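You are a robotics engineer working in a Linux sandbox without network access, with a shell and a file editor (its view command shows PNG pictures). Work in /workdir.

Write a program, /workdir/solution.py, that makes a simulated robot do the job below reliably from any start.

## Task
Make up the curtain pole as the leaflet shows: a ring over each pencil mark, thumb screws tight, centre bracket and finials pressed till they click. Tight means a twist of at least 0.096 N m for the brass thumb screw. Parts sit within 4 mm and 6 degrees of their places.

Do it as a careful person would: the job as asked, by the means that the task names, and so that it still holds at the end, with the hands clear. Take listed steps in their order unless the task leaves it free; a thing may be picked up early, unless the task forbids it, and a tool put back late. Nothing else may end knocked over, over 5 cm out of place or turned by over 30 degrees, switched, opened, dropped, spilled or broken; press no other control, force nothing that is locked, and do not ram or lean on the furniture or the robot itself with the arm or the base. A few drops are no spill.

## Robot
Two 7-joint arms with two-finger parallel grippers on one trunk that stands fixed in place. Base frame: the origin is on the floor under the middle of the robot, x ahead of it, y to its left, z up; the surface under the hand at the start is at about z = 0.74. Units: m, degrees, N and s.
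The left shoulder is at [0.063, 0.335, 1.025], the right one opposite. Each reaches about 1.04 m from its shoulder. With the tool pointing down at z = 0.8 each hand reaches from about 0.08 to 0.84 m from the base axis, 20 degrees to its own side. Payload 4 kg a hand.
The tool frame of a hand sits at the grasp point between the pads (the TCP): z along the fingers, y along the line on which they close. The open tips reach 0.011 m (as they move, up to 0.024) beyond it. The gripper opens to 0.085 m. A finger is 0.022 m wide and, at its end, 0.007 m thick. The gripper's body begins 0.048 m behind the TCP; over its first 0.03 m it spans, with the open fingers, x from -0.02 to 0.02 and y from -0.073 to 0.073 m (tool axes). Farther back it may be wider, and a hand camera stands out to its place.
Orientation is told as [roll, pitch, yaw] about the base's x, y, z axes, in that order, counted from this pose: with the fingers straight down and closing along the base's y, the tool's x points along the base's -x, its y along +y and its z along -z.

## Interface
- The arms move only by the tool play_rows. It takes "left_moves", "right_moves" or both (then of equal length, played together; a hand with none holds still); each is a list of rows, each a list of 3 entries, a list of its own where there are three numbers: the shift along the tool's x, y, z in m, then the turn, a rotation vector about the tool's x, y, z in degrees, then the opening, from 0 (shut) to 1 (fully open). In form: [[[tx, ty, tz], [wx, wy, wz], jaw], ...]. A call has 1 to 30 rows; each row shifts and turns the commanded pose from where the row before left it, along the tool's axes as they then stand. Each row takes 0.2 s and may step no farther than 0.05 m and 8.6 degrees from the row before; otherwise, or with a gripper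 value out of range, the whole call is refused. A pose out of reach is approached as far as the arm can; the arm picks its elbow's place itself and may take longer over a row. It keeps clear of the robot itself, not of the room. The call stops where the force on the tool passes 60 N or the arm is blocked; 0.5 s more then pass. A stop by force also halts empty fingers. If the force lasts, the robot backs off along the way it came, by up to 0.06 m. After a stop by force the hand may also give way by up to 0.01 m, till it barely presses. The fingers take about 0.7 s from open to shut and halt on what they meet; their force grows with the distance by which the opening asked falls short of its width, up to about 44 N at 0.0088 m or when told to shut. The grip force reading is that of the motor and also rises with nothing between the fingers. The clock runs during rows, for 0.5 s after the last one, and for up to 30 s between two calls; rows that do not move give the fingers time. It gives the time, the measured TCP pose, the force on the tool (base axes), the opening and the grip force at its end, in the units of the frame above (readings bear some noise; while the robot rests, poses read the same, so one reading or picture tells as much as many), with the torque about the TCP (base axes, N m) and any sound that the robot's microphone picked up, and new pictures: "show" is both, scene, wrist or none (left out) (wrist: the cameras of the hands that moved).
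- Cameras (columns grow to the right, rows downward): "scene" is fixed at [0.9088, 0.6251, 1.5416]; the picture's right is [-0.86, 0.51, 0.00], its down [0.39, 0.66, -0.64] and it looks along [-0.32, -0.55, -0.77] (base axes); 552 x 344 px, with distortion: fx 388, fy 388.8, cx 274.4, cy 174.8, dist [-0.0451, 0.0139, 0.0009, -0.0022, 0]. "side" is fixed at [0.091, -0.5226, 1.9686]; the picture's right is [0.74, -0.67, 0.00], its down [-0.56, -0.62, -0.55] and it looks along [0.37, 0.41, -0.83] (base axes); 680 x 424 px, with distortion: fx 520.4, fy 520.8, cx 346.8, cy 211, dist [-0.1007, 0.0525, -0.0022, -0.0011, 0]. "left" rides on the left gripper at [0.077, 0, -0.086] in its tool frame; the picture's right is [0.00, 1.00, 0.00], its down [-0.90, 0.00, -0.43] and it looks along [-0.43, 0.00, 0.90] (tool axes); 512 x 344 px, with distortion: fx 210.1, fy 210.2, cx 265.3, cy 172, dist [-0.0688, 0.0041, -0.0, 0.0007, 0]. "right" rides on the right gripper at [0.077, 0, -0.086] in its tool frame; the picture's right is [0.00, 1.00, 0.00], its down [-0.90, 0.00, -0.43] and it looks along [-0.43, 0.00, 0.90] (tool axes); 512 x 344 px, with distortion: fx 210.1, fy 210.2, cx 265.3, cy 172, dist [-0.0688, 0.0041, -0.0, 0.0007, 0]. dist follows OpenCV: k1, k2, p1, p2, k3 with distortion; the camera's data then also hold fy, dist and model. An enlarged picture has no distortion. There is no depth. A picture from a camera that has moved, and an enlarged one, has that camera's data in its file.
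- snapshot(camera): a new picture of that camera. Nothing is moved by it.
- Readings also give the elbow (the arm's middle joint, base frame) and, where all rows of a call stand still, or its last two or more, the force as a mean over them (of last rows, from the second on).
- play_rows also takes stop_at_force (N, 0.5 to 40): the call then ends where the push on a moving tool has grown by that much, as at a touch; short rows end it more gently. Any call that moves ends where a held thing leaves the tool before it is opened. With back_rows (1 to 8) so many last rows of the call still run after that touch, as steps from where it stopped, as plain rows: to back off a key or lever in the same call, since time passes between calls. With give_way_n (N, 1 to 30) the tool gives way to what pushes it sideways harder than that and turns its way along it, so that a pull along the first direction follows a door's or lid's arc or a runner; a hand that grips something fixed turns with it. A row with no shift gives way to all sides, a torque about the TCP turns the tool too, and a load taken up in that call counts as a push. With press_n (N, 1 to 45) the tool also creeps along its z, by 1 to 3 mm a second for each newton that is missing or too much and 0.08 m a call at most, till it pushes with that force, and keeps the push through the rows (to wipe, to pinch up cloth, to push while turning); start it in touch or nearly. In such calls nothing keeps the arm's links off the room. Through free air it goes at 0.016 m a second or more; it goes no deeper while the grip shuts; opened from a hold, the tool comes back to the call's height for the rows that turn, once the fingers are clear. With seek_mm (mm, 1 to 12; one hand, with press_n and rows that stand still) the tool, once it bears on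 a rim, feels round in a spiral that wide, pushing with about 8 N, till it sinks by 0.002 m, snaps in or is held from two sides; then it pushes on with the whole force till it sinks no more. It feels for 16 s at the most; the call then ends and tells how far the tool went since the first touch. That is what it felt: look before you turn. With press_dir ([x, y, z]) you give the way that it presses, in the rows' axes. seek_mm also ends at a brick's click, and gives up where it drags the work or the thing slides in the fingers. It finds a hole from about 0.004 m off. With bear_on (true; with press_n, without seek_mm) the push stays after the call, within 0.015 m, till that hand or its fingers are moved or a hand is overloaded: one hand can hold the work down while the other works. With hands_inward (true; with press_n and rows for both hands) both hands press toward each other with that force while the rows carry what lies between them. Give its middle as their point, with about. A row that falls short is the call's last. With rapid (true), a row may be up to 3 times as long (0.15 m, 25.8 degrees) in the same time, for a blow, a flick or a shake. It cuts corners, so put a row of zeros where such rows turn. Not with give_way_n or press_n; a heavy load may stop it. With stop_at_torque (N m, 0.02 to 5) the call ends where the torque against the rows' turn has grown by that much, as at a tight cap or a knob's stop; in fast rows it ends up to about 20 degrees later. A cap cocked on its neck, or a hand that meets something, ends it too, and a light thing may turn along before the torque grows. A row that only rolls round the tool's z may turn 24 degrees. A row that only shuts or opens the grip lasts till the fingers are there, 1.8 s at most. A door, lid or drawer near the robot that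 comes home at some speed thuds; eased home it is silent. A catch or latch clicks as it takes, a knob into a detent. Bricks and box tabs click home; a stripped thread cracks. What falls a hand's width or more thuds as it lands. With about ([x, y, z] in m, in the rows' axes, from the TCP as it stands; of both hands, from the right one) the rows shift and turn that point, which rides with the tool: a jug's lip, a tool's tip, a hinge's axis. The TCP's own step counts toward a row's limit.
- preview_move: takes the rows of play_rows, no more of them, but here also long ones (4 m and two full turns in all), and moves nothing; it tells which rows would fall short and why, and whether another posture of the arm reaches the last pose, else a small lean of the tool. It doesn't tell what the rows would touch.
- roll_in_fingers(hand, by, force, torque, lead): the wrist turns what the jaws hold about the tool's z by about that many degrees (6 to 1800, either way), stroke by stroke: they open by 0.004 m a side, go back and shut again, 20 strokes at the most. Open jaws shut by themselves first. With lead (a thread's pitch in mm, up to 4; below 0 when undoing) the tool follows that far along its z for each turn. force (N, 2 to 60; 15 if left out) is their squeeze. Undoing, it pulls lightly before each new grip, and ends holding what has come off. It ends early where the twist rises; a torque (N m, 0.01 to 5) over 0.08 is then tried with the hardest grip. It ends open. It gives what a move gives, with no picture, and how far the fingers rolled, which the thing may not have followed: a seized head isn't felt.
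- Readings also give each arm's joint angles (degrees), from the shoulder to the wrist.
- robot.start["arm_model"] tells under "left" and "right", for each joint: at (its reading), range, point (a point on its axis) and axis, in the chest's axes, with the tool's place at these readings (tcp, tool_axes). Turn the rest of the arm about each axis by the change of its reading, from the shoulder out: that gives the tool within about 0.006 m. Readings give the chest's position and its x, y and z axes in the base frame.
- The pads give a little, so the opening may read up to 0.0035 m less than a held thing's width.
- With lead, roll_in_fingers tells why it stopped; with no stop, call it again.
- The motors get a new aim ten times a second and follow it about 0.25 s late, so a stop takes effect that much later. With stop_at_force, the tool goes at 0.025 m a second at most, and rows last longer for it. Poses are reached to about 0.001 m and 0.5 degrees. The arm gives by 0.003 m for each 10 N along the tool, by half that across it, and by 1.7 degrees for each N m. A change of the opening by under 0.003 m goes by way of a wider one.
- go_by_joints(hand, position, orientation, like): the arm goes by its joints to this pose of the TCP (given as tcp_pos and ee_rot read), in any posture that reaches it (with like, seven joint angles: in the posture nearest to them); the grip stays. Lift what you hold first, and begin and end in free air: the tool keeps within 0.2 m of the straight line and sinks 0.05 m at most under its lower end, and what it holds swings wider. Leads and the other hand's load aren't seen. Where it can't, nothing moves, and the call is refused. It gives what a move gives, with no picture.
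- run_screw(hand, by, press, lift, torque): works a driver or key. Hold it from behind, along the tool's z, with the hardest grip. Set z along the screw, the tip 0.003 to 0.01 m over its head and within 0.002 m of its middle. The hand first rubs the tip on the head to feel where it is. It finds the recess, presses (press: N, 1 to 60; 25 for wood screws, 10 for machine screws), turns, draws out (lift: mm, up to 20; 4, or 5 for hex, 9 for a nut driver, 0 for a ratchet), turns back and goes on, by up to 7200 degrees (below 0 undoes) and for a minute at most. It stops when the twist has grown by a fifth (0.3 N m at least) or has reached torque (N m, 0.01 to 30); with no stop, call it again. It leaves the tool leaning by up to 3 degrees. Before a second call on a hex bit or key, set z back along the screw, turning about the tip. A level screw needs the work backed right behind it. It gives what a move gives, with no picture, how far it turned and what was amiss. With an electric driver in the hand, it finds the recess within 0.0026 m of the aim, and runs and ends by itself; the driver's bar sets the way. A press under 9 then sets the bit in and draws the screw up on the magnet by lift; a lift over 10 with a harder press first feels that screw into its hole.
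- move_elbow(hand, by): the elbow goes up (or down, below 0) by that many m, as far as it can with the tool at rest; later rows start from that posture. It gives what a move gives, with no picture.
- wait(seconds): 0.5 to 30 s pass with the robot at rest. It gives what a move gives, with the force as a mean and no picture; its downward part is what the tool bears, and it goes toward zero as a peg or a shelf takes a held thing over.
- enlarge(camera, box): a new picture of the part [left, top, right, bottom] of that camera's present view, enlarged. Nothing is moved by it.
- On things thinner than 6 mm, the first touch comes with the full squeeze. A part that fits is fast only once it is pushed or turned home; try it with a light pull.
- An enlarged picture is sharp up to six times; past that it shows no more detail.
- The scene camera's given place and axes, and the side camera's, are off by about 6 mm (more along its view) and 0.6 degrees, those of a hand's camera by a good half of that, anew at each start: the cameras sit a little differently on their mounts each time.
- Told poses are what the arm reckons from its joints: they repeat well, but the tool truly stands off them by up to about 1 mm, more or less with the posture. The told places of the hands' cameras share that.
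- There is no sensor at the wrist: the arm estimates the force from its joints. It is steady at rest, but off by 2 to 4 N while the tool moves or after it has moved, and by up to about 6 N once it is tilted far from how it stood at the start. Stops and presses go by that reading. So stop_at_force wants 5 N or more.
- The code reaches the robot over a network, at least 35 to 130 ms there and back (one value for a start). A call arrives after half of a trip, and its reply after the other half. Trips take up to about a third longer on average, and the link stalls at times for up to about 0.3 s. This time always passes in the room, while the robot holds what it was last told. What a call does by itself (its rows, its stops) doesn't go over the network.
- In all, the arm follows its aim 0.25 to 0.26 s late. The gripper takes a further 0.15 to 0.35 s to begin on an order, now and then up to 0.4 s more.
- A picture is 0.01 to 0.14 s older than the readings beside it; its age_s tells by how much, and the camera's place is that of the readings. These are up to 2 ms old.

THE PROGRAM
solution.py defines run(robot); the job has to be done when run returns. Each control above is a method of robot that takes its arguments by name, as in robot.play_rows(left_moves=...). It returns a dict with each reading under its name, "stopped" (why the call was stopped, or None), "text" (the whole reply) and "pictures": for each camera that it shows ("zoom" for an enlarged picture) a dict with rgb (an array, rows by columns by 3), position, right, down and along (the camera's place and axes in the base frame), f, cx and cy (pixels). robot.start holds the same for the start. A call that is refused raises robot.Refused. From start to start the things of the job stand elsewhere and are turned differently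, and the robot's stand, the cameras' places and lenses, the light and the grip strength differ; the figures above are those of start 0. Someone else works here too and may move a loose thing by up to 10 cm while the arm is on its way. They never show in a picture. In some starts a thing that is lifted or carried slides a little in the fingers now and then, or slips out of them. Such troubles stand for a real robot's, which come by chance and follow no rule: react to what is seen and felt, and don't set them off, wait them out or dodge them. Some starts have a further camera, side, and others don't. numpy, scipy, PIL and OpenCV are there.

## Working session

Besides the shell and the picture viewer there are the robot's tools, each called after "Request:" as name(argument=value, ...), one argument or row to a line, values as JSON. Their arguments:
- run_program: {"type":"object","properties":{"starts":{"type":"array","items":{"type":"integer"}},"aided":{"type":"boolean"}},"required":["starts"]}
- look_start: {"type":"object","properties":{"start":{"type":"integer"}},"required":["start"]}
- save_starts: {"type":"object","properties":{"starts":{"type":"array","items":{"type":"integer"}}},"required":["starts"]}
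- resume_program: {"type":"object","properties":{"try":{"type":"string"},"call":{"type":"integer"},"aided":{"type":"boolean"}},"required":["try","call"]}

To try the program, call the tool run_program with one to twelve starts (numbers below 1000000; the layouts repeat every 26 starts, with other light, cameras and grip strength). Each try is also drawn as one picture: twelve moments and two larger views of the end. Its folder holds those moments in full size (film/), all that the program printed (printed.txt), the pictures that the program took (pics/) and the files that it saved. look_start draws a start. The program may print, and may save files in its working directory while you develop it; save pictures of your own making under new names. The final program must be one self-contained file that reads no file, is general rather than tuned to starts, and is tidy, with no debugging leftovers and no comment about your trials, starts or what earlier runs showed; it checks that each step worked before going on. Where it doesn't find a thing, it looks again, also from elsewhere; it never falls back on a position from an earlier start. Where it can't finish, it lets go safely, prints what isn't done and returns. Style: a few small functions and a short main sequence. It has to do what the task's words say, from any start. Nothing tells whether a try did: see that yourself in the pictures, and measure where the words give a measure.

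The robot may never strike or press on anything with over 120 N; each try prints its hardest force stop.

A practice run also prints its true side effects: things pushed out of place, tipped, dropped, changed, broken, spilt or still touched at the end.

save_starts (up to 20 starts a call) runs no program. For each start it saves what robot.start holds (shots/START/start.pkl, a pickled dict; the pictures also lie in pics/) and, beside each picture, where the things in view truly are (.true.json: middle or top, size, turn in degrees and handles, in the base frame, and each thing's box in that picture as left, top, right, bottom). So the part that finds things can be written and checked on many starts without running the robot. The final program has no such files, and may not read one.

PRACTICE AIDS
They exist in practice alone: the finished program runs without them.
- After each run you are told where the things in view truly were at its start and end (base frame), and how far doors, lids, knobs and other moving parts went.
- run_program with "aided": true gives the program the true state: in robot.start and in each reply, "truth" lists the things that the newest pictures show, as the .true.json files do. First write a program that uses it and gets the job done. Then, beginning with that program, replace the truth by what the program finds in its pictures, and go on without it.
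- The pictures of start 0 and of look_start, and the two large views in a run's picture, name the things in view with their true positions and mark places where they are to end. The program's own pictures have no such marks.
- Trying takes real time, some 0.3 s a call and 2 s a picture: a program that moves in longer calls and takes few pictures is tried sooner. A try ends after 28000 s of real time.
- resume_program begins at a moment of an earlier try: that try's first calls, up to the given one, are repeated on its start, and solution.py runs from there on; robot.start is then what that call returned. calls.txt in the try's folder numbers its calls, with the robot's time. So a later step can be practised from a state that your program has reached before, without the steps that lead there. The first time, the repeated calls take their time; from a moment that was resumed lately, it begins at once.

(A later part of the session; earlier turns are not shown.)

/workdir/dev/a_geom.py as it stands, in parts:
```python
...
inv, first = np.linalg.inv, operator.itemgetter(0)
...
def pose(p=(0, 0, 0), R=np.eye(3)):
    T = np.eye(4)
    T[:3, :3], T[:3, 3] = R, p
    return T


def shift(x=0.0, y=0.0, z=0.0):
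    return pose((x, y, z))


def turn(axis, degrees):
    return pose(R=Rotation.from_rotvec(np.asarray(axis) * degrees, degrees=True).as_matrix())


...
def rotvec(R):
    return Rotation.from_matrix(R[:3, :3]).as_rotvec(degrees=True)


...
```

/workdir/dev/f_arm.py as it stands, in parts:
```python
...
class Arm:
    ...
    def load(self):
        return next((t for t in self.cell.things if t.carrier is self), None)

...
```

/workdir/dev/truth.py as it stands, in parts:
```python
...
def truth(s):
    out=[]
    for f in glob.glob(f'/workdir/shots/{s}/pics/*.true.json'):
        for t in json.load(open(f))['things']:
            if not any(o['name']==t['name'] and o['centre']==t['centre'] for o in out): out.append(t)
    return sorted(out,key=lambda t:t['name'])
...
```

```bash
cd /workdir/dev; cat z_dev.py m_full.py build.sh sec.sh off.sh m_drop.py y_draw.py y_mock.py
```

```text
# ---- development aids
import pickle, sys, time, traceback, base64, zlib, builtins
np.set_printoptions(precision=4, suppress=True, linewidth=190)
LOG = open('log.txt', 'w', buffering=1)
def log(*a): builtins.print(*a, file=LOG)
class Dev: torque = False; quiet = False; calls = 0; pics = 0; tag = ''; cell = None; t0 = time.time()
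_call = Cell.call
def _logged(self, control, **k):
    Dev.cell = self
    try: r = _call(self, control, **k); Dev.calls += 1
    except self.robot.Refused as e:
        log('  REFUSED', control, k.get('hand'), np.round(k.get('position', 0), 3), np.round(k.get('orientation', 0)), np.round(k.get('like', 0)), 'from', self.reply.get(str(k.get('hand')) + '_joint angles'), e); raise
    if control not in ('enlarge', 'snapshot'):
        h = k.get('hand') or ('left' if 'left_moves' in k else 'right')
        extra = {a: b for a, b in r.items() if a not in KNOWN and 'allow' not in a and 'mean' not in a and 'still' not in a}
        opts = {a: np.round(b, 2).tolist() if not isinstance(b, (bool, str)) else b for a, b in k.items() if 'moves' not in a and a not in ('hand', 'position', 'orientation', 'like')}
        c = lambda v: str(v).replace(',', '')
        opts.pop('press_dir', 0)
        log(f"  #{Dev.calls} {r.get('time_s')} {control[:2]} {h[0]}{len(k.get(h + '_moves', []))} {opts or ''}", c(r.get(h + '_tcp_pos')), c(r.get(h + '_ee_rot')), 'F', c(r.get(h + '_mean force', r.get(h + '_wrist_force'))), 'M' + c(r.get(h + '_ft_torque')) if Dev.torque else '', 'g', r.get(h + '_finger_gap'), r.get(h + '_grip_force'),
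            np.round(r.get(h + '_joint angles')).astype(int).tolist() if control[:2] == 'go' else '', r['stopped'] or '', extra or '')
    return r
Cell.call = _logged
KNOWN = {'stopped', 'text', 'time_s', 'pictures', 'truth', 'chest position', 'chest axes'} | {f'{h}_{n}' for h in ('left', 'right') for n in ('tcp_pos', 'ee_rot', 'wrist_force', 'ft_torque', 'finger_gap', 'grip_force', 'joint angles', 'elbow')}
_pinit = Picture.__init__
def _pic(self, data, arm):
    _pinit(self, data, arm); Dev.pics += 1
    self.name = f'p{Dev.calls + 0:04d}'
    things = [(t.kind.name, t.pose, 'hand' if isinstance(t.carrier, Arm) else 'batten' if t.carrier else None) for t in arm.cell.things]
    d = dict(data, side=arm.side, gap=arm.gap, camera=arm.camera, things=things, T=arm.pose, q=arm.read('joint angles'), other_q=arm.other.read('joint angles'), other_T=arm.other.pose, bounds=dict(table=arm.cell.table, front=arm.cell.front, left=arm.cell.left, right=arm.cell.right), truth=arm.cell.reply.get('truth'))
    d['rgb'] = cv2.imencode('.png', data['rgb'])[1]
    pickle.dump(d, open(self.name + '.pkl', 'wb'))
Picture.__init__ = _pic
_fit = fit
FITS = []
def fit(pictures, thing, spread, reach, frame=None):
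    r = _fit(pictures, thing, spread, reach, frame)
    F = thing.pose if frame is None else frame
    D = inv(F) @ r[0] @ inv(thing.pose) @ F
    if not Dev.quiet:
        log(f"    fit {thing.kind.name} {[p.name for p in pictures][:2]} d={np.round(D[:3, 3] * 1000, 2)} r={np.round(rotvec(D), 2)} q={r[1]:.2f} n={r[2]} at {r[0][:3, 3]}")
        FITS.append(([p.name for p in pictures], thing.kind.name, thing.pose, r[0]))
    return r
def scene(cell, name, P=None, size=0.15, cam='scene'):
    lens = cell.robot.start['pictures'].get(cam) or START_LENS[cam]
    c = np.array([lens['right'], lens['down'], lens['along']]) @ (np.array(P) - lens['position']); u = np.array([lens['cx'], lens['cy']]) + lens['f'] * c[:2] / c[2]; w = size / c[2] * lens['f'] / 2
    H, W = lens['rgb'].shape[:2]
    r = cell.call('enlarge', camera=cam, box=[int(max(0, u[0] - 1.6 * w)), int(max(0, u[1] - w)), int(min(W, u[0] + 1.6 * w)), int(min(H, u[1] + w))])
    cv2.imwrite(name + '.png', r['pictures']['zoom']['rgb'][..., ::-1])
def truth(cell, *names):
    r = cell.call('snapshot', camera='side'); t = r.get('truth') or []
    log('TRUTH', [(x['name'], x['centre'], x['yaw'], x['tilt']) for x in t if any(n in x['name'] for n in names)])
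def save_state(cell, name):
    ix = {id(t): i for i, t in enumerate(cell.things)}
    st = dict(things=[(t.kind.name, t.local, t.carrier.side if isinstance(t.carrier, Arm) else ix.get(id(t.carrier))) for t in cell.things], more=[(t.place, t.missing, t.fast) for t in cell.things],
              arms={s: {k: (v if k != 'grip' or v is None else v.__dict__) for k, v in a.__dict__.items() if k != 'cell'} for s, a in cell.arms.items()},
              cell={k: v for k, v in cell.__dict__.items() if k not in ('robot', 'reply', 'arms', 'things', 'batten')}, calls=Dev.calls,
              lens={c: {k: (v if k != 'rgb' else np.zeros(v.shape[:2] + (0,))) for k, v in p.items()} for c, p in cell.robot.start['pictures'].items()})
    pickle.dump(st, open(f'state_{name}.pkl', 'wb')); log('STATE', name, 'call', Dev.calls, 'time', cell.reply['time_s'], 'real', round(time.time() - Dev.t0))
def load_state(robot, text):
    st = pickle.loads(zlib.decompress(base64.b64decode(text)))
    robot.start['pictures'] = st['lens']
    cell = Cell(robot); K = {v.name: v for v in globals().values() if isinstance(v, Kind)}
    cell.things = [Thing(K[n], T) for n, T, c in st['things']]
    for t, (n, T, c) in zip(cell.things, st['things']): t.carrier = cell.arms[c] if isinstance(c, str) else None if c is None else cell.things[c]
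    for t, m in zip(cell.things, st['more']): t.place, t.missing, t.fast = m
    cell.batten = next((t for t in cell.things if t.kind is BATTEN), None)
    for s, a in st['arms'].items(): cell.arms[s].__dict__.update(a)
    for a in cell.arms.values():
        if a.grip: d = a.grip; a.grip = Grip((0, 0, 0), 0, 0, 0, 0); a.grip.__dict__.update(d)
    cell.__dict__.update(st['cell']); Dev.calls = st['calls']
    return cell
def guarded(body):
    def run(robot):
        try: body(robot)
        except Exception: log(traceback.format_exc()); builtins.print(traceback.format_exc()[-200:])
        pickle.dump(FITS, open('fits.pkl', 'wb')); log('END real', round(time.time() - Dev.t0), 'calls', Dev.calls, 'pics', Dev.pics)
    return run
KINDS={'oak batten':BATTEN,'centre bracket':CENTRE,'end bracket':END,'half pole':POLE,'brass thumb screw':SCREW,'brass ball finial':FINIAL,'brass curtain ring':RING}
def from_truth(tt):
    things=[]
    for t in tt:
        k=KINDS.get(t['name']); x,y,z=t['centre']
        if k is None: continue
        if k is BATTEN: T=standing(x,y,TABLE,(t['yaw']+180)%180-90)
        elif k is POLE: T=standing(x,y,TABLE+IN_CRADLE,(t['yaw']+90)%180-90)
        elif k is RING: T=standing(x,y,TABLE+IN_RACK,(t['yaw']+180)%180-90)
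        elif k is SCREW and t['tilt']>150: T=standing(x,y,TABLE+0.022)@turn(X,180)
        else: T=standing(x,y,TABLE,t['yaw']+90)
        things.append(Thing(k,T))
    poles=sorted([t for t in things if t.kind is POLE],key=lambda t:t.pose[0,3]); rings=[t for t in things if t.kind is RING]
    if len(poles)==2:
        T=poles[0].pose.copy(); T[:3,3]=(poles[0].pose[:3,3]+poles[1].pose[:3,3])/2; T[2,3]=TABLE; things.append(Thing(CRADLE,T))
        poles[0].pose=poles[0].pose@shift(y=-0.108); poles[1].pose=poles[1].pose@turn(Z,180)@shift(y=-0.108)
    if len(rings)==6:
        T=rings[0].pose.copy(); T[:3,3]=np.mean([r.pose[:3,3] for r in rings],0); T[2,3]=TABLE; things.append(Thing(RACK,T))
    return things
def aided_things(cell):
    tt=[]
    for cam in ('scene','side','left','right'):
        if cam in cell.robot.start['pictures']:
            for t in cell.call('snapshot',camera=cam).get('truth') or []:
                if not any(o['name']==t['name'] and o['centre']==t['centre'] for o in tt): tt.append(t)
    cell.things=from_truth(tt); cell.batten=next(t for t in cell.things if t.kind is BATTEN)
    ys=[t.pose[1,3] for t in cell.things]; cell.left=max(0.42,max(ys)+0.04); cell.right=min(-0.54,min(ys)-0.04)
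    log([t.kind.name for t in cell.things])
def where(cell,thing):
    T=inv(cell.batten.pose)@thing.pose; log('    AT',thing.kind.name,np.round(T[:3,3]*1000,1),'y',np.round(T[:3,1],3),'z',np.round(T[:3,2],3))
def tr(cell,*names,cam='scene'):
    if 'truth' not in cell.robot.start: return
    t=cell.call('snapshot',camera=cam).get('truth')
    if not t: return
    b=[x for x in t if 'batten' in x['name']][0]; B=standing(*b['centre'][:2],TABLE,(b['yaw']+180)%180-90)
    log('      TRUE batten',b['centre'],b['yaw'],[(x['name'][-6:],np.round(apply(inv(B),x['centre'])*1000,1).tolist(),round((x['yaw']-b['yaw']+90)%180-90,1),x['tilt']) for x in t if any(n in x['name'] for n in names) and x['centre'][2]>0.79],cell.clicked)
def done(cell, name, action, *arguments):
    try:
        action(*arguments)
    except (Trouble, cell.robot.Refused, np.linalg.LinAlgError) as trouble:
        log('TROUBLE', name, trouble, [f'{f.name}:{f.lineno}' for f in traceback.extract_tb(trouble.__traceback__)[1:-1]]); builtins.print('TROUBLE', name, str(trouble)[:50])
        save_state(cell, f'trouble{Dev.calls}')
        if 'truth' in cell.robot.start: alltruth(cell)
        return False
    return True
def alltruth(cell):
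    tt=[]
    for cam in ('scene','side'):
        if cam in cell.robot.start['pictures']:
            for t in cell.call('snapshot',camera=cam).get('truth') or []:
                if not any(o['name']==t['name'] and o['centre']==t['centre'] for o in tt): tt.append(t)
    log('ALLTRUE',[(t['name'].split()[-1],t['centre'],t['yaw'],t['tilt']) for t in tt])
_plan=plan
def plan(cell,kind,path,arms):
    w=_plan(cell,kind,path,arms); log('  PLAN',kind.name,w.arm.side,'grip',(kind.grips+kind.spare).index(w.grip),round(w.cost,1),'direct' if w.path is path else 'RELAY'); return w
if globals().get('QUICK'):
    def fit_screw(cell,end):
        if not seated_at(cell, SCREW, screw_place(end)): start_screw(cell,end)
        s=seated_at(cell, SCREW, screw_place(end)); s.missing=False
@guarded
def run(robot):
    cell=load_state(robot,STATE) if 'STATE' in globals() else Cell(robot)
    if getattr(cell,'troubled',0): done(cell,'resume',recover,cell)
    steps=[("finding the parts", get_ready), ("making room", make_room)]+leaflet()+leaflet()*(not globals().get('QUICK'))
    for k,(name,*step) in enumerate(steps):
        if k<getattr(cell,'step',0): continue
        log('STEP',k,name); cell.step=k; cell.troubled=0; save_state(cell,f'{k}'); cell.troubled=1
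        if not attempt(cell,name,*step): builtins.print('NOT DONE',name); break
        if k<17: tr(cell,'')
        if k>=globals().get('LAST',99): return
    log('STEP',99,'withdraw'); withdraw(cell); tr(cell,'')
#!/bin/bash
# usage: build.sh main.py [state.pkl]
cd /workdir/dev
cat [a-k]_*.py z_dev.py > /workdir/solution.py
if [ -n "$2" ]; then python3 -c "
import base64,zlib,sys,pickle
b=open('$2','rb').read(); print('STATE=%r'%base64.b64encode(zlib.compress(b)).decode()); print('resume at call',pickle.loads(b)['calls'],file=sys.stderr)" >> /workdir/solution.py; fi
cat $1 >> /workdir/solution.py
python3 -m py_compile /workdir/solution.py
#!/bin/bash
# usage: sec.sh run step  -- the log of one step, condensed
awk -v s="$2" '/^STEP/{on=($2==s)} on' /workdir/runs/$1/log.txt | grep -v "^STATE" | sed -E "s/np.float64//g; s/ +at \[.*//; s/  +/ /g; s/\[ /[/g; s/'p0*([0-9]+)'/\1/g; s/thumb screw/screw/; s/stopped \((left|right) hand\)://"
#!/bin/bash
# usage: off.sh script.py [extra files]  -- runs script after the library
cd /workdir/dev; s=$1; shift
cat [a-k]_*.py y_mock.py y_draw.py $s > /tmp/off_$$.py; python3 /tmp/off_$$.py "$@"
def alltruth(cell):
    tt=[]
    for cam in ('scene','side'):
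        if cam in cell.robot.start['pictures']:
            for t in cell.call('snapshot',camera=cam).get('truth') or []:
                if not any(o['name']==t['name'] and o['centre']==t['centre'] for o in tt): tt.append(t)
    return tt
@guarded
def run(robot):
    cell=Cell(robot); get_ready(cell); save_state(cell,'1')
    rng=np.random.default_rng(int(abs(cell.batten.pose[1,3])*1e6))
    before=alltruth(cell)
    for n,kind in enumerate([RING,FINIAL,POLE,RING,END,SCREW,RING,CENTRE,FINIAL,POLE,RING]):
        try:
            ways=[Way(0.4*rank,arm,grip,None,UPRIGHT) for arm in cell.arms.values() for rank,grip in enumerate(kind.grips)]
            things=cell.loose(kind); way=way_from(t:=things[rng.integers(len(things))],t.pose,ways)
            arm=way.arm; grasp(way)
            arm.go(shift(z=0.06)@arm.aim,speed=0.08)
            if not holds(arm): log('REAL SLIP')
            arm.go(pose(np.r_[rng.normal(size=2)*0.006*(n%2),rng.uniform(0.002,0.02)])@arm.aim)
            arm.open_to(arm.grip.width+0.004); cell.things.remove(t); cell.call('wait',seconds=3); arm.park()
            now=alltruth(cell)
            log('DROP',kind.name,'from',np.round(t.middle*0+apply(way.thing.pose,kind.middle),3),[(x['name'].split()[-1],x['centre'],x['yaw'],x['tilt']) for x in now if not any(o['name']==x['name'] and np.allclose(o['centre'],x['centre'],atol=0.002) for o in before)],
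                'GONE',[(x['name'].split()[-1],x['centre']) for x in before if not any(o['name']==x['name'] and np.allclose(o['centre'],x['centre'],atol=0.002) for o in now)])
            before=now
        except Exception as e:
            log('ERR',kind.name,repr(e))
            for a in cell.arms.values():
                if a.load: cell.things.remove(a.load)
                back_off(a)
    overview_pictures(cell); save_state(cell,'end')
    pickle.dump(alltruth(cell),open('truth_end.pkl','wb'))
def fake(): return types.SimpleNamespace(camera=CAMERA_AS_TOLD.copy(),gap=0.085,other=types.SimpleNamespace(gap=0.085,pose=shift(0,0,5)))
def load(f,arm=None):
    d=pickle.load(open(f,'rb'))
    if d['rgb'].ndim<3: d['rgb']=cv2.imdecode(d['rgb'],1)
    if arm is None:
        arm=fake(); arm.camera=d.get('camera',arm.camera)
    arm.gap=d.get('gap',0.085); p=Picture(d,arm); p.murk=0*p.blind; p.name=f.split('/')[-1]; p.d=d; return p
def draw(p,items=(),scale=1,blind=False,gamma=0.7,dot=8):
    im=cv2.resize((255*(p.rgb/255)**gamma).astype('u1'),None,fx=scale,fy=scale,interpolation=cv2.INTER_CUBIC)
    if blind:
        cs,_=cv2.findContours(p.blind,cv2.RETR_LIST,cv2.CHAIN_APPROX_NONE); cv2.drawContours(im,[(c*scale).astype(int) for c in cs],-1,(0,128,255),1)
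    for layers,T in items:
        pts,n,c=outline(p,layers,T,6.0)
        for u in p.pixels(apply(p.view@T,pts)): cv2.circle(im,tuple(np.round(((u+0.5)*scale-0.5)*16).astype(int)),dot,(0,255,0),-1,cv2.LINE_AA,4)
    cv2.putText(im,getattr(p,'name',''),(4,14),0,0.5,(255,0,255),1)
    return im
def sheet(ims,cols=2,out='/workdir/pics/m.png'):
    h=max(i.shape[0] for i in ims);w=max(i.shape[1] for i in ims)
    M=np.zeros((h*((len(ims)+cols-1)//cols),w*cols,3),'u1')
    for k,i in enumerate(ims): M[k//cols*h:k//cols*h+i.shape[0],k%cols*w:k%cols*w+i.shape[1]]=i
    cv2.imwrite(out,M[...,::-1])
K={v.name:v for v in list(globals().values()) if isinstance(v,Kind)}
def cell_at(run,n):
    """mock cell in the state of a saved picture"""
    import re
    p=load(f'/workdir/runs/{run}/p{int(n):04d}.pkl'); d=p.d; c=mock_cell(int(re.findall(r'start(\d+)',run)[0])%26)
    c.things=[Thing(K[k],T) for k,T,_ in d['things']]; c.batten=next((t for t in c.things if t.kind is BATTEN),None)
    a=c.arms[d['side']]; c.robot._set(a.side,d['T'],d['q']); c.robot._set(a.other.side,d['other_T'],d['other_q']); c.robot.r[a.side+'_finger_gap']=d['gap']; c.reply.update(c.robot.r)
    for x in c.arms.values(): x.aim=x.pose
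    a.camera=d['camera']; a.opening=d['gap']; p.arm=a; c.__dict__.update(d.get('bounds',{}))
    for t,(k,T,cc) in zip(c.things,d['things']):
        if cc=='batten': t.ride(c.batten)
        elif cc=='hand': t.ride(min(c.arms.values(),key=lambda x:apart(x.pose,T)[0]))
    return c,a,p
import sys,pickle,types,time
sys.path.insert(0,'/workdir/dev')
from truth import truth as true_things, start as start_of
np.set_printoptions(precision=4,suppress=True,linewidth=170)
class Mock:
    class Refused(Exception): pass
    def __init__(s,n):
        s.start=start_of(n); s.r={k:v for k,v in s.start.items() if k!='pictures'}; s.T={}; s.trace=[]
    def _set(s,h,T,q):
        s.r[h+'_tcp_pos']=T[:3,3].tolist(); s.r[h+'_ee_rot']=Rotation.from_matrix(T[:3,:3]@TOOL_DOWN).as_euler('xyz',degrees=True).tolist(); s.r[h+'_joint angles']=list(q)
    def _get(s,h): return pose(s.r[h+'_tcp_pos'],Rotation.from_euler('xyz',s.r[h+'_ee_rot'],degrees=True).as_matrix()@TOOL_DOWN)
    def go_by_joints(s,hand,position,orientation,like):
        T=pose(position,Rotation.from_euler('xyz',orientation,degrees=True).as_matrix()@TOOL_DOWN); s._set(hand,T,like); s.trace.append((hand,np.round(position,2).tolist(),np.round(like).astype(int).tolist()))
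        return dict(s.r,stopped=None,text='')
    def play_rows(s,left_moves=None,right_moves=None,**k):
        for h,rows in (('left',left_moves),('right',right_moves)):
            if not rows: continue
            T=s._get(h); q=np.array(s.r[h+'_joint angles'])
            for t,w,j in rows:
                T=T@twist(np.r_[t,np.radians(w)]); J,st=postures(h,T); c=np.abs(J-q).max(1)+np.where(np.isinf(st),30,st); q=J[c.argmin()]
            s._set(h,T,q); s.r[h+'_finger_gap']=rows[-1][2]*0.085
        return dict(s.r,stopped=None,text='')
KINDS={'oak batten':BATTEN,'centre bracket':CENTRE,'end bracket':END,'half pole':POLE,'brass thumb screw':SCREW,'brass ball finial':FINIAL,'brass curtain ring':RING}
def from_truth(tt):
    things=[]
    for t in tt:
        k=KINDS.get(t['name']); x,y,z=t['centre']
        if k is None: continue
        if k is BATTEN: T=standing(x,y,TABLE,(t['yaw']+180)%180-90)
        elif k is POLE: T=standing(x,y,TABLE+IN_CRADLE,(t['yaw']+90)%180-90)
        elif k is RING: T=standing(x,y,TABLE+IN_RACK,(t['yaw']+180)%180-90)
        elif k is SCREW and t['tilt']>150: T=standing(x,y,TABLE+0.022)@turn(X,180)
        else: T=standing(x,y,TABLE,t['yaw']+90)
        things.append(Thing(k,T))
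    poles=sorted([t for t in things if t.kind is POLE],key=lambda t:t.pose[0,3]); rings=[t for t in things if t.kind is RING]
    if len(poles)==2:
        T=poles[0].pose.copy(); T[:3,3]=(poles[0].pose[:3,3]+poles[1].pose[:3,3])/2; T[2,3]=TABLE; things.append(Thing(CRADLE,T))
        poles[0].pose=poles[0].pose@shift(y=-0.108); poles[1].pose=poles[1].pose@turn(Z,180)@shift(y=-0.108)
    if len(rings)==6:
        T=rings[0].pose.copy(); T[:3,3]=np.mean([r.pose[:3,3] for r in rings],0); T[2,3]=TABLE; things.append(Thing(RACK,T))
    return things
def mock_cell(n):
    cell=Cell(Mock(n)); cell.things=from_truth(true_things(n)); cell.batten=next(t for t in cell.things if t.kind is BATTEN)
    cell.front=0.5; ys=[t.pose[1,3] for t in cell.things]; cell.left=max(0.42,max(ys)+0.04); cell.right=min(-0.54,min(ys)-0.04)
    return cell
def why(cell,thing,tools,opening):
    ts=[t for t in cell.things if t is not thing]; ob=cell.obstacles([thing])
    names=[t.kind.name for t in ts for _ in t.kind.room]+['table','left','right','rear','rear']
    g=gaps_to(ob,moved_balls(along_path(tools),hand_balls(opening))); o=np.argsort(g)[:3]
    return [(names[k],round(g[k]*1000,1)) for k in o]
```

View /workdir/pics/leaf.png

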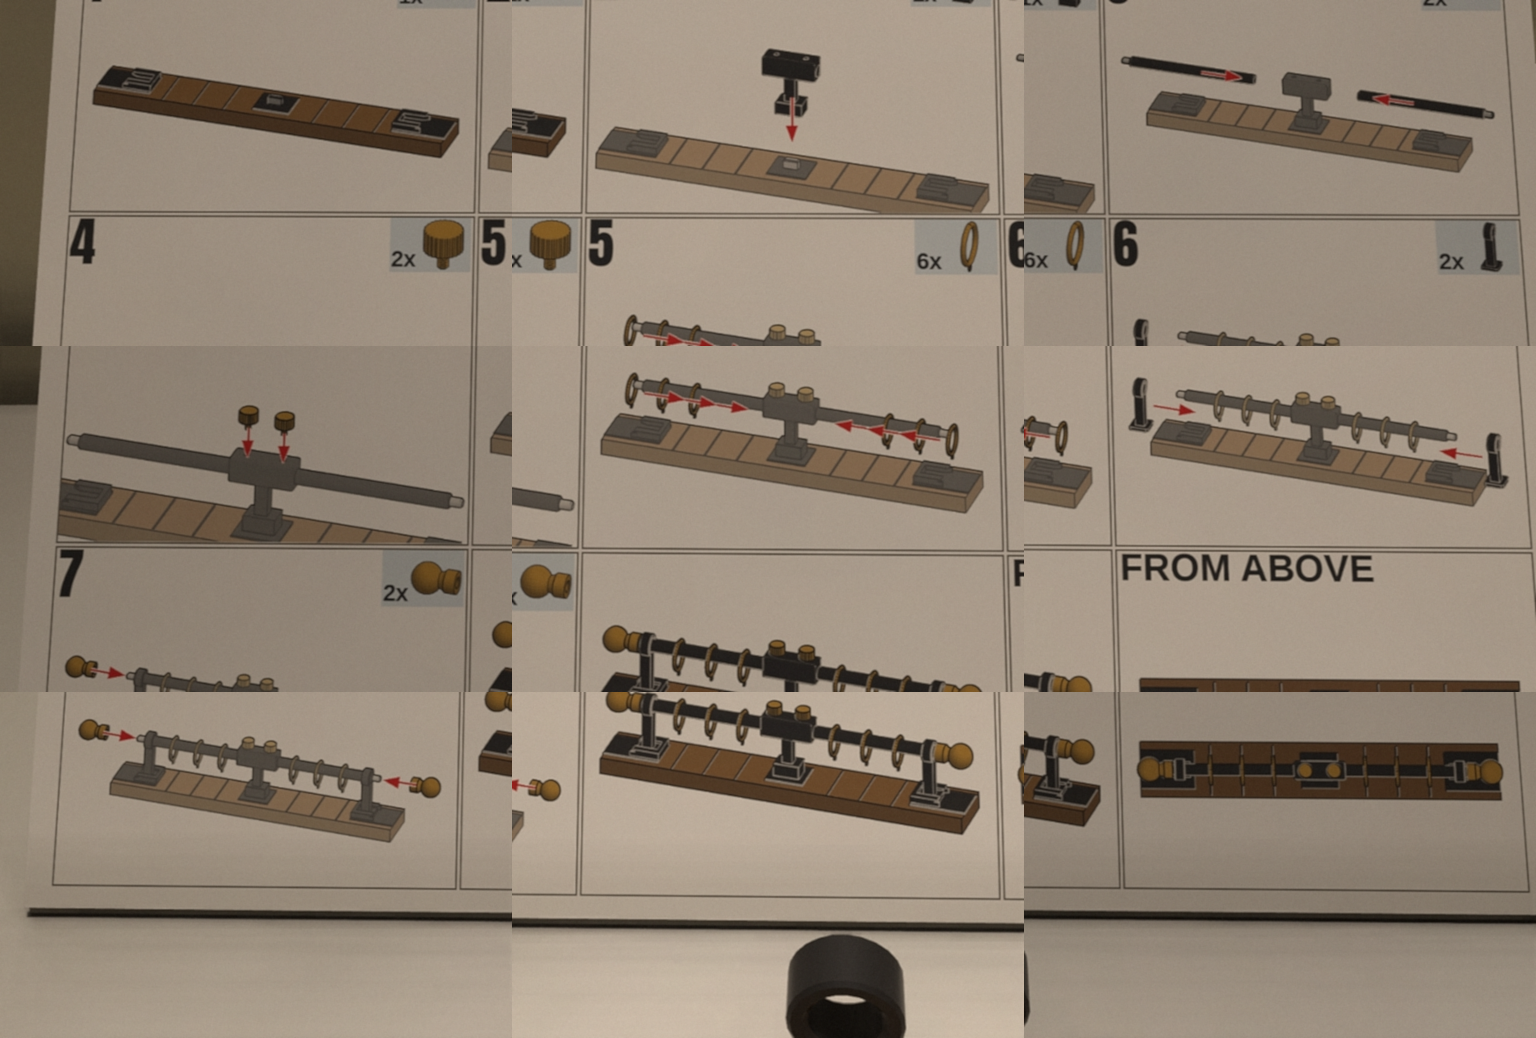

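```bash
cd /workdir/runs; for r in 033_start212 033_start221 033_start227 033_start231; do echo == $r; grep -B6 CLOSER $r/log.txt | grep -E "fit|CLOSER" | sed -E "s/np.float64//g; s/  +/ /g; s/\[ /[/g; s/'p0*([0-9]+)'/\1/g" | cut -c1-130 | head -24; done
cat > /tmp/off1.txt <<'E'
import glob
for run in sys.argv[1:]:
    st=start_of(int(run.split('start')[1])%26)
    for side in ('left','right'):
        D=[]
        for f in sorted(glob.glob(f'/workdir/runs/{run}/p*.pkl')):
            d=pickle.load(open(f,'rb'))
            if d['side']!=side: continue
            axes = Rotation.from_matrix(np.column_stack([d["right"], d["down"], d["along"]])).as_matrix()
            told = pose(d["position"], axes) @ inv(shift(0.0769, 0, -0.0861) @ turn(Y, -25.5) @ turn(Z, 90))
            D.append(np.r_[(d['T'][:3,3]-told[:3,3])*1000, rotvec(d['T']@inv(told))])
        D=np.array(D); print(run,side,len(D),'med',np.round(np.median(D,0),2),'first8',np.round(np.median(D[:8],0),2),'mad',np.round(np.median(abs(D-np.median(D,0)),0),2),'p95',np.round(np.quantile(abs(D-np.median(D,0)),0.95,axis=0),2))
E
cd /workdir/dev; ./off.sh /tmp/off1.txt 033_start212 033_start221 033_start227 033_start231; cat y_dropsurvey.txt
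```

```text
== 033_start212
 fit half pole [50, 52] d=[-0.69 -1.04 0.02] r=[0. -0. 0.2] q=0.66 n=454 at [0.664 0.1641 0.764 ]
 fit half pole [50, 52] d=[-0.39 -0.63 6.12] r=[-2.34 3.8 0.08] q=0.82 n=458 at [0.6642 0.1642 0.7629]
 fit half pole [50, 52] d=[-0.39 -0.63 6.12] r=[-2.34 3.8 0.08] q=0.82 n=458 at [0.6642 0.1642 0.7629]
 CLOSER half pole [0.6212 0.0815 0.7691] [0.46 0.88 -0.07] [0.07 0.04 1. ]
 fit half pole [54, 56] d=[-0.66 -0.56 0.08] r=[0. -0. 0.29] q=0.79 n=454 at [0.713 0.1466 0.7641]
 fit half pole [54, 56] d=[-1.13 -0.18 7.67] r=[-9.92 -18.28 0.13] q=0.94 n=463 at [0.7129 0.1468 0.771 ]
 fit half pole [54, 56] d=[-1.13 -0.18 7.67] r=[-9.92 -18.28 0.13] q=0.94 n=463 at [0.7129 0.1468 0.771 ]
 CLOSER half pole [0.6631 0.051 0.7717] [-0.46 -0.89 0.01] [-0.31 0.17 0.93]
 fit centre bracket [58, 61] d=[1.5 -0.69 -0.04] r=[-0. -0.01 1.69] q=0.67 n=243 at [0.5709 -0.1527 0.74 ]
 fit centre bracket [58, 61] d=[0.97 -0.08 0.01] r=[-0.01 0.01 1.9 ] q=0.19 n=227 at [0.5726 -0.1566 0.822 ]
 fit centre bracket [58, 61] d=[2.4 1.14 -1.74] r=[1.45 -1.66 1.84] q=0.71 n=245 at [0.5729 -0.1498 0.7383]
 fit centre bracket [58, 61] d=[2.4 1.14 -1.74] r=[1.45 -1.66 1.84] q=0.71 n=245 at [0.5729 -0.1498 0.7383]
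 fit centre bracket [58, 61] d=[-1.24 1.52 -0.45] r=[-4.89 -1.97 2.66] q=0.39 n=231 at [0.569 -0.1515 0.8218]
 CLOSER centre bracket [0.5709 -0.1527 0.781 ] [-0.65 0.76 -0. ] [-0. 0. 1.]
 fit end bracket [64, 67] d=[-1. -1.6 -0. ] r=[0. 0. 2.15] q=0.43 n=282 at [0.658 -0.1017 0.74 ]
 fit end bracket [64, 67] d=[0.23 -1.57 1.7 ] r=[-0.46 0.03 -0.09] q=0.67 n=287 at [0.6591 -0.1017 0.7425]
 fit end bracket [64, 67] d=[0.23 -1.62 2.42] r=[0.02 0.05 -2.42] q=0.66 n=286 at [0.6592 -0.1017 0.7424]
 CLOSER end bracket [0.6592 -0.1017 0.7823] [0.81 -0.59 -0. ] [0. -0. 1.]
 fit thumb screw [70, 72] d=[-1.11 -0.39 -0. ] r=[0. 0. 1.37] q=0.39 n=127 at [0.6268 0.4719 0.7499]
 fit thumb screw [70, 72] d=[-1.84 -2.61 0.01] r=[-0. -0. 0.27] q=0.60 n=107 at [0.6184 0.4844 0.762 ]
 fit thumb screw [70, 72] d=[-1.43 0.14 0.28] r=[1. 2.05 -0.39] q=0.65 n=110 at [0.6192 0.4823 0.7403]
 fit thumb screw [70, 72] d=[-1.43 0.14 0.28] r=[1. 2.05 -0.39] q=0.65 n=110 at [0.6192 0.4823 0.7403]
 fit thumb screw [70, 72] d=[-0.55 -1.17 1.1 ] r=[-2.98 -1.42 3.67] q=0.42 n=127 at [0.6277 0.4714 0.7517]
 fit thumb screw [70, 72] d=[0.29 -4.12 5.5 ] r=[0.14 0.8 -0.12] q=0.69 n=108 at [0.6208 0.4828 0.7675]
== 033_start221
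 fit half pole [51, 53] d=[0.11 -0.69 -0.13] r=[-0. -0. -0.08] q=0.80 n=409 at [0.7973 -0.2025 0.7639]
 fit half pole [51, 53] d=[0.19 -0.67 -0.08] r=[-3.07 4.66 -0.06] q=0.80 n=409 at [0.7974 -0.2024 0.7639]
 fit half pole [51, 53] d=[0.19 -0.67 -0.08] r=[-3.07 4.66 -0.06] q=0.80 n=409 at [0.7974 -0.2024 0.7639]
 CLOSER half pole [0.746 -0.1243 0.7639] [0.55 -0.84 0. ] [-0. 0. 1.]
 fit half pole [55, 57] d=[0.49 -1.29 -0.22] r=[0. 0. -0.11] q=0.86 n=408 at [0.758 -0.2372 0.7638]
 fit half pole [55, 57] d=[0.99 -1.54 -1.67] r=[3.24 -5.13 -0.1 ] q=0.87 n=399 at [0.7585 -0.2375 0.7625]
 fit half pole [55, 57] d=[0.99 -1.54 -1.67] r=[3.24 -5.13 -0.1 ] q=0.87 n=399 at [0.7585 -0.2375 0.7625]
 CLOSER half pole [0.6988 -0.1469 0.7638] [-0.55 0.84 0. ] [0. -0. 1.]
 fit thumb screw [60, 62] d=[0.75 -0.35 0.01] r=[-0. 0. -0.51] q=0.28 n=130 at [0.6544 0.3595 0.7499]
 fit thumb screw [60, 62] d=[0.71 -0.73 0.01] r=[-0. 0. 0.03] q=0.51 n=107 at [0.6545 0.3744 0.762 ]
 fit thumb screw [60, 62] d=[-0.67 -3.55 8.22] r=[-2.4 -0.17 0.3 ] q=0.84 n=109 at [0.6531 0.3721 0.7702]
 fit thumb screw [60, 62] d=[-0.55 -1.1 -0.76] r=[-4.61 0.43 0.09] q=0.86 n=109 at [0.6529 0.3699 0.7395]
 fit thumb screw [60, 62] d=[-0.25 -1.46 2.31] r=[-0.75 0.06 1.23] q=0.30 n=132 at [0.6538 0.3584 0.7524]
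 fit thumb screw [60, 62] d=[-0.67 -3.55 8.22] r=[-2.4 -0.17 0.3 ] q=0.84 n=109 at [0.6531 0.3721 0.7702]
 CLOSER thumb screw [0.653 0.3708 0.7505] [-0. 1. -0.08] [0.01 0.08 1. ]
 fit thumb screw [64, 67] d=[0.34 -1.06 0.01] r=[-0. 0. -0.02] q=0.63 n=113 at [0.6272 0.0954 0.74 ]
 fit thumb screw [64, 67] d=[-1.34 -0.33 0. ] r=[0. 0. -0.61] q=0.26 n=128 at [0.6244 0.1106 0.7499]
 fit thumb screw [64, 67] d=[0.24 -1.32 -0.04] r=[-3.26 1.21 -0.28] q=0.63 n=112 at [0.6269 0.0945 0.74 ]
 fit thumb screw [64, 67] d=[0.24 -1.32 -0.04] r=[-3.26 1.21 -0.28] q=0.63 n=112 at [0.6269 0.0945 0.74 ]
 fit thumb screw [64, 67] d=[0.11 -1.23 4.04] r=[-0.8 0.09 5.31] q=0.40 n=127 at [0.6243 0.1094 0.7537]
 CLOSER thumb screw [0.6272 0.0954 0.751 ] [0. 1. -0.] [0. 0. 1.]
== 033_start227
 fit half pole [51, 54] d=[-0.03 -0.52 -0.01] r=[-0. -0. 0.04] q=0.56 n=410 at [0.6415 -0.1922 0.764 ]
 fit half pole [51, 54] d=[-0.63 0.25 5.15] r=[3.23 -9.15 0.05] q=0.89 n=432 at [0.641 -0.1913 0.7679]
 fit half pole [51, 54] d=[-0.63 0.25 5.15] r=[3.23 -9.15 0.05] q=0.89 n=432 at [0.641 -0.1913 0.7679]
 CLOSER half pole [0.6161 -0.1012 0.769 ] [0.27 -0.96 -0.01] [-0.16 -0.06 0.99]
 fit half pole [56, 58] d=[-0.49 -0.86 -0.06] r=[0. 0. -0.06] q=0.72 n=393 at [0.5929 -0.2133 0.7639]
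 fit half pole [56, 58] d=[-0.51 -1.16 -2.72] r=[1.26 -4.62 -0.07] q=0.84 n=359 at [0.5928 -0.2136 0.7613]
 fit half pole [56, 58] d=[-0.51 -1.16 -2.72] r=[1.26 -4.62 -0.07] q=0.84 n=359 at [0.5928 -0.2136 0.7613]
 CLOSER half pole [0.5642 -0.1094 0.7613] [-0.27 0.96 -0. ] [-0.08 -0.02 1. ]
 fit thumb screw [61, 63] d=[-0.55 -0.21 0.01] r=[-0. 0. -0.05] q=0.69 n=115 at [0.7526 0.2649 0.74 ]
 fit thumb screw [61, 63] d=[0.2 -0.78 0.01] r=[-0. 0. -2.05] q=0.35 n=129 at [0.7466 0.2537 0.7499]
 fit thumb screw [61, 63] d=[-0.61 -0.3 -0.05] r=[-1.89 1.58 -0.08] q=0.69 n=116 at [0.7522 0.2645 0.74 ]
 fit thumb screw [61, 63] d=[-0.61 -0.3 -0.05] r=[-1.89 1.58 -0.08] q=0.69 n=116 at [0.7522 0.2645 0.74 ]
 fit thumb screw [61, 63] d=[-0.88 -0.63 3.29] r=[-2.57 2.27 -7.03] q=0.55 n=130 at [0.7446 0.2545 0.7539]
 CLOSER thumb screw [0.7526 0.2649 0.751 ] [0. 1. -0.] [0. 0. 1.]
 fit thumb screw [65, 67] d=[0.88 0.15 0.01] r=[-0. 0. 0.55] q=0.45 n=133 at [0.7392 0.3053 0.7499]
 fit thumb screw [65, 67] d=[2.1 0.41 0.01] r=[-0. 0. -0.25] q=0.45 n=112 at [0.751 0.3172 0.762 ]
 fit thumb screw [65, 67] d=[-0.26 -0.41 -0.3 ] r=[-0.85 0.95 -0.51] q=0.81 n=116 at [0.7472 0.3135 0.7397]
 fit thumb screw [65, 67] d=[-0.26 -0.41 -0.3 ] r=[-0.85 0.95 -0.51] q=0.81 n=116 at [0.7472 0.3135 0.7397]
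 fit thumb screw [65, 67] d=[-0.22 -0.92 3.02] r=[-6.79 6.26 1.31] q=0.60 n=131 at [0.7382 0.3041 0.755 ]
 fit thumb screw [65, 67] d=[-1.23 -2.91 8.62] r=[0.08 -1.33 0.03] q=0.84 n=116 at [0.7474 0.3139 0.7707]
 CLOSER thumb screw [0.7474 0.3137 0.751 ] [0. 1. -0.] [0. 0. 1.]
 fit half pole [210, 212] d=[-2.51 -0.76 0.01] r=[-0. -0. 1.4] q=0.06 n=324 at [0.641 -0.1905 0.764 ]
 fit half pole [210, 212] d=[-1.29 -0.69 -2.38] r=[-0.41 1.68 1.09] q=0.94 n=256 at [0.5925 -0.2117 0.7615]
 fit half pole [210, 212] d=[-2.52 -0.77 0.36] r=[0.98 -1.4 1.56] q=0.08 n=339 at [0.6412 -0.1903 0.7649]
== 033_start231
 fit half pole [50, 52] d=[0.79 -0.66 -0.06] r=[0. -0. 0.07] q=0.55 n=416 at [0.6532 0.134 0.764 ]
 fit half pole [50, 52] d=[0.41 0.86 -9.4 ] r=[0.36 1.03 0.06] q=0.96 n=340 at [0.6529 0.1355 0.7551]
 fit half pole [50, 52] d=[0.41 0.86 -9.4 ] r=[0.36 1.03 0.06] q=0.96 n=340 at [0.6529 0.1355 0.7551]
 CLOSER half pole [0.6433 0.0425 0.7547] [0.1 0.99 0. ] [0.02 -0.01 1. ]
 fit half pole [54, 56] d=[0.64 -0.16 -0.04] r=[0. -0. -0.02] q=0.72 n=396 at [0.7055 0.1365 0.764 ]
 fit half pole [54, 56] d=[1.11 0.66 -5.68] r=[-0.07 -1.36 -0.01] q=0.85 n=345 at [0.7059 0.1373 0.7585]
 fit half pole [54, 56] d=[1.11 0.66 -5.68] r=[-0.07 -1.36 -0.01] q=0.85 n=345 at [0.7059 0.1373 0.7585]
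 CLOSER half pole [0.6948 0.0299 0.7584] [-0.1 -0.99 -0. ] [-0.02 0. 1. ]
 fit thumb screw [58, 60] d=[1.26 -0.7 0.01] r=[0. -0. -1.77] q=0.29 n=126 at [0.7189 0.1523 0.7499]
 fit thumb screw [58, 60] d=[-0.39 0.82 0.01] r=[-0. 0. -0.18] q=0.46 n=110 at [0.7192 0.169 0.762 ]
 fit thumb screw [58, 60] d=[-1.33 -0.85 -0.32] r=[-1.69 1.32 -0.08] q=0.58 n=113 at [0.7162 0.1652 0.7397]
 fit thumb screw [58, 60] d=[-1.33 -0.85 -0.32] r=[-1.69 1.32 -0.08] q=0.58 n=113 at [0.7162 0.1652 0.7397]
 fit thumb screw [58, 60] d=[0.17 -0.92 4.44] r=[-3.28 0.05 -2.36] q=0.34 n=127 at [0.7177 0.1521 0.7551]
 fit thumb screw [58, 60] d=[-0.84 0.21 3.49] r=[-2.57 3.11 0.22] q=0.64 n=113 at [0.7193 0.1689 0.7653]
 CLOSER thumb screw [0.7164 0.1655 0.751 ] [0. 1. -0.] [0. 0. 1.]
 fit thumb screw [62, 64] d=[0.64 -2.29 -0. ] r=[0. 0. 1.54] q=0.29 n=129 at [0.8303 0.2952 0.7499]
 fit thumb screw [62, 64] d=[3.21 0.92 0.01] r=[-0. -0. -0.21] q=0.47 n=115 at [0.8247 0.3128 0.762 ]
 fit thumb screw [62, 64] d=[0.26 -0.18 -0.12] r=[-0.61 1.45 -0.19] q=0.64 n=117 at [0.8185 0.3088 0.7399]
 fit thumb screw [62, 64] d=[0.26 -0.18 -0.12] r=[-0.61 1.45 -0.19] q=0.64 n=117 at [0.8185 0.3088 0.7399]
 fit thumb screw [62, 64] d=[0.52 -1.02 1.24] r=[-2.27 -1.77 0.1 ] q=0.27 n=130 at [0.8299 0.2962 0.7519]
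 fit thumb screw [62, 64] d=[-0.05 -1.19 5.21] r=[0.51 -0.83 0.32] q=0.67 n=116 at [0.8212 0.3106 0.7673]
 CLOSER thumb screw [0.8189 0.3089 0.751 ] [0. 1. -0.] [0. 0. 1.]
 fit half pole [168, 170] d=[-1.23 -1.8 -0.12] r=[-0. 0. -0.25] q=0.79 n=399 at [0.7041 0.1348 0.7639]
 fit half pole [168, 170] d=[-1.18 0.99 -2.09] r=[0.41 4.65 0.19] q=0.87 n=367 at [0.7043 0.1344 0.7618]
033_start212 left 226 med [-0.91  0.92  0.34  0.02 -0.01 -0.04] first8 [-1.01  0.99  0.32  0.02  0.02 -0.04] mad [0.12 0.13 0.12 0.02 0.03 0.02] p95 [0.37 0.37 0.46 0.06 0.07 0.07]
033_start212 right 79 med [-0.39  0.17  0.7   0.03 -0.01 -0.02] first8 [-0.3   0.28  0.62  0.01 -0.   -0.02] mad [0.1  0.14 0.14 0.03 0.02 0.03] p95 [0.34 0.35 0.37 0.06 0.06 0.06]
033_start221 left 98 med [-0.87 -0.37  0.33  0.06 -0.06 -0.06] first8 [-0.84 -0.29  0.27  0.05 -0.07 -0.07] mad [0.12 0.12 0.16 0.01 0.02 0.03] p95 [0.41 0.38 0.67 0.07 0.06 0.08]
033_start221 right 185 med [-0.09 -0.19  0.6   0.06 -0.07 -0.06] first8 [-0.07 -0.26  0.48  0.05 -0.07 -0.07] mad [0.12 0.16 0.17 0.03 0.03 0.03] p95 [0.38 0.62 0.72 0.07 0.08 0.08]
033_start227 left 230 med [ 0.96 -0.86  0.3  -0.07 -0.04 -0.03] first8 [ 0.97 -0.84  0.16 -0.06 -0.05 -0.03] mad [0.13 0.14 0.17 0.03 0.02 0.03] p95 [0.39 0.45 0.65 0.08 0.07 0.08]
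033_start227 right 273 med [ 0.49 -0.22  0.57 -0.08 -0.04 -0.03] first8 [ 0.49 -0.31  0.6  -0.08 -0.06 -0.02] mad [0.14 0.16 0.16 0.02 0.03 0.03] p95 [0.49 0.49 0.44 0.07 0.07 0.07]
033_start231 left 191 med [ 0.96  0.33  0.27 -0.07 -0.01 -0.02] first8 [ 1.03  0.38  0.33 -0.09 -0.01 -0.03] mad [0.11 0.13 0.15 0.03 0.03 0.03] p95 [0.37 0.45 0.5  0.07 0.08 0.06]
033_start231 right 158 med [ 0.32  0.19  0.58 -0.07 -0.01 -0.02] first8 [ 0.41  0.25  0.58 -0.04 -0.01 -0.01] mad [0.11 0.11 0.11 0.02 0.03 0.02] p95 [0.37 0.36 0.39 0.06 0.06 0.07]
import glob,os,re
V=int(os.environ.get('V',0))
log=(lambda *a:print(*a)) if V else (lambda *a:None)
NAMES={'oak batten':BATTEN,'centre bracket':CENTRE,'end bracket':END,'half pole':POLE,'brass thumb screw':SCREW,'brass ball finial':FINIAL,'brass curtain ring':RING}
ims=[]
for run in sys.argv[1:]:
    n=int(re.findall(r'start(\d+)',run)[0]); c=Cell(Mock(n%26)); ps=[]
    for f in sorted(glob.glob(f'/workdir/runs/{run}/p0*.pkl'))[-8:]:
        p=load(f); p.arm=c.arms[p.d['side']]; p.arm.camera=p.d['camera']; ps.append(p)
    t0=time.time(); take_stock(c,ps); print(run,f'{time.time()-t0:.0f}s',len(c.things))
    for t in pickle.load(open(f'/workdir/runs/{run}/truth_end.pkl','rb')):
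        k=NAMES.get(t['name'])
        if k is None: continue
        g=min(c.loose(k),key=lambda a:np.linalg.norm(a.middle-t['centre']),default=None)
        print('  ',k.name,t['centre'],t['tilt'],'->',g and np.round((g.middle-t['centre'])*1000),g and round(angle(g.pose[:3,1 if k is RING else 2],Z)),g and len(g.rivals))
    ims+=[draw(p,[(t.kind.layers,t.pose) for t in c.things if t.kind not in (RACK,BATTEN,CRADLE,BLOCK)],gamma=1,dot=10,scale=1.5) for p in (ps[2],ps[6])]
sheet(ims,2,'/workdir/pics/m2.png')
```

```bash
cd /workdir/dev; cat v.py; cat y_survey.txt; cat truth.py; ./off.sh v.py 033_start212 70 72; python3 - <<'E'
import sys; sys.path.insert(0,'/workdir/dev')
from truth import truth
for n in range(26): print(n,[(t['centre'],t['tilt']) for t in truth(n) if 'screw' in t['name']])
E
```

```text
# usage: off.sh v.py rundir [names...]  draws fits on pictures
import glob,os
run='/workdir/runs/'+sys.argv[1]; names=sys.argv[2:]
fits=pickle.load(open(run+'/fits.pkl','rb')) if os.path.exists(run+'/fits.pkl') else []
K={v.name:v for v in list(globals().values()) if isinstance(v,Kind)}
files=[f'{run}/p{int(n):04d}.pkl' for n in names] if names else sorted(glob.glob(run+'/p0*.pkl'))
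ims=[]
for f in files:
    p=load(f); p.name=p.name[:-4]
    ims.append(draw(p,[(K[k].layers,T) for ps,k,T0,T in fits if p.name in ps]))
sc=float(os.environ.get('S',1))
if sc!=1: ims=[cv2.resize(i,None,fx=sc,fy=sc,interpolation=cv2.INTER_AREA) for i in ims]
sheet(ims,int(os.environ.get('C',3)),'/workdir/pics/m2.png')
import glob,os,re
V=int(os.environ.get('V',0))
log=(lambda *a:print(*a)) if V else (lambda *a:None)
def survey_offline(run):
    n=int(re.findall(r'start(\d+)',run)[0]); c=Cell(Mock(n%26)); ps=[]
    for f in sorted(glob.glob(f'/workdir/runs/{run}/p0*.pkl'))[:8]:
        p=load(f); p.arm=c.arms[p.d['side']]; ps.append(p)
    t0=time.time(); take_stock(c,ps); dt=time.time()-t0
    if int(os.environ.get('CAL',0)): calibrate(c,ps); take_stock(c,ps)
    out=[]
    for t in from_truth(true_things(n%26)):
        mid=lambda a:apply(a.pose,a.kind.middle); g=min(c.loose(t.kind),key=lambda a:np.linalg.norm(mid(a)-mid(t)),default=None)
        if g is None: out.append(t.kind.name[:3]+' MISSING'); continue
        per=360 if t.kind is POLE else 180; d=np.linalg.norm(mid(g)-mid(t))*1000; a=0 if t.kind in (SCREW,FINIAL) else (yaw_of(g.pose)-yaw_of(t.pose)+per/2)%per-per/2; tilt=angle(g.pose[:3,2],t.pose[:3,2])
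        if d>float(os.environ.get('D',6)) or abs(a)>4 or tilt>5: out.append(f'{t.kind.name[:4]} {d:.0f}mm {a:.0f}deg tilt{tilt:.0f}')
    print(run,f'{dt:.0f}s',len(c.things),np.round([c.front,c.right,c.left],2),out,flush=True)
    return c,ps
if __name__=='__main__':
    for r in sys.argv[1:]: c,ps=survey_offline(r)

import json,glob,pickle
def truth(s):
    out=[]
    for f in glob.glob(f'/workdir/shots/{s}/pics/*.true.json'):
        for t in json.load(open(f))['things']:
            if not any(o['name']==t['name'] and o['centre']==t['centre'] for o in out): out.append(t)
    return sorted(out,key=lambda t:t['name'])
def start(s): return pickle.load(open(f'/workdir/shots/{s}/start.pkl','rb'))
0 [([0.578, 0.217, 0.751], 0), ([0.716, 0.28, 0.751], 0)]
1 [([0.524, 0.323, 0.751], 0), ([0.757, 0.204, 0.751], 0)]
2 [([0.524, 0.27, 0.751], 0), ([0.714, 0.156, 0.751], 0)]
3 [([0.655, 0.31, 0.751], 0), ([0.57, 0.148, 0.751], 0)]
4 [([0.618, 0.484, 0.751], 0), ([0.71, 0.531, 0.751], 0)]
5 [([0.781, 0.247, 0.751], 0), ([0.656, 0.236, 0.751], 0)]
6 [([0.541, 0.351, 0.751], 0), ([0.732, 0.34, 0.751], 0)]
7 [([0.738, 0.289, 0.751], 0), ([0.678, 0.453, 0.751], 0)]
8 [([0.758, 0.316, 0.751], 0), ([0.735, 0.338, 0.751], 180)]
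9 [([0.749, 0.321, 0.751], 0), ([0.684, -0.011, 0.751], 0)]
10 [([0.635, 0.351, 0.751], 0), ([0.62, 0.05, 0.751], 0)]
11 [([0.541, 0.074, 0.751], 0), ([0.617, 0.415, 0.751], 0)]
12 [([0.678, 0.193, 0.751], 0), ([0.775, 0.183, 0.751], 0)]
13 [([0.653, 0.374, 0.751], 0), ([0.627, 0.098, 0.751], 0)]
14 [([0.674, 0.021, 0.751], 0), ([0.59, 0.298, 0.751], 0)]
15 [([0.656, 0.19, 0.751], 0), ([0.685, 0.452, 0.751], 0)]
16 [([0.747, 0.202, 0.751], 0), ([0.686, -0.049, 0.751], 0)]
17 [([0.715, 0.458, 0.751], 0), ([0.642, 0.264, 0.751], 0)]
18 [([0.521, 0.258, 0.751], 0), ([0.682, -0.025, 0.751], 0)]
19 [([0.749, 0.313, 0.751], 0), ([0.754, 0.264, 0.751], 0)]
20 [([0.62, 0.345, 0.751], 0), ([0.689, 0.129, 0.751], 0)]
21 [([0.787, 0.377, 0.751], 0), ([0.712, 0.094, 0.751], 0)]
22 [([0.535, 0.088, 0.751], 0), ([0.605, 0.413, 0.751], 0)]
23 [([0.72, 0.165, 0.751], 0), ([0.822, 0.307, 0.751], 0)]
24 [([0.692, 0.101, 0.751], 0), ([0.568, 0.064, 0.751], 0)]
25 [([0.659, 0.131, 0.751], 0), ([0.725, 0.383, 0.751], 0)]
```

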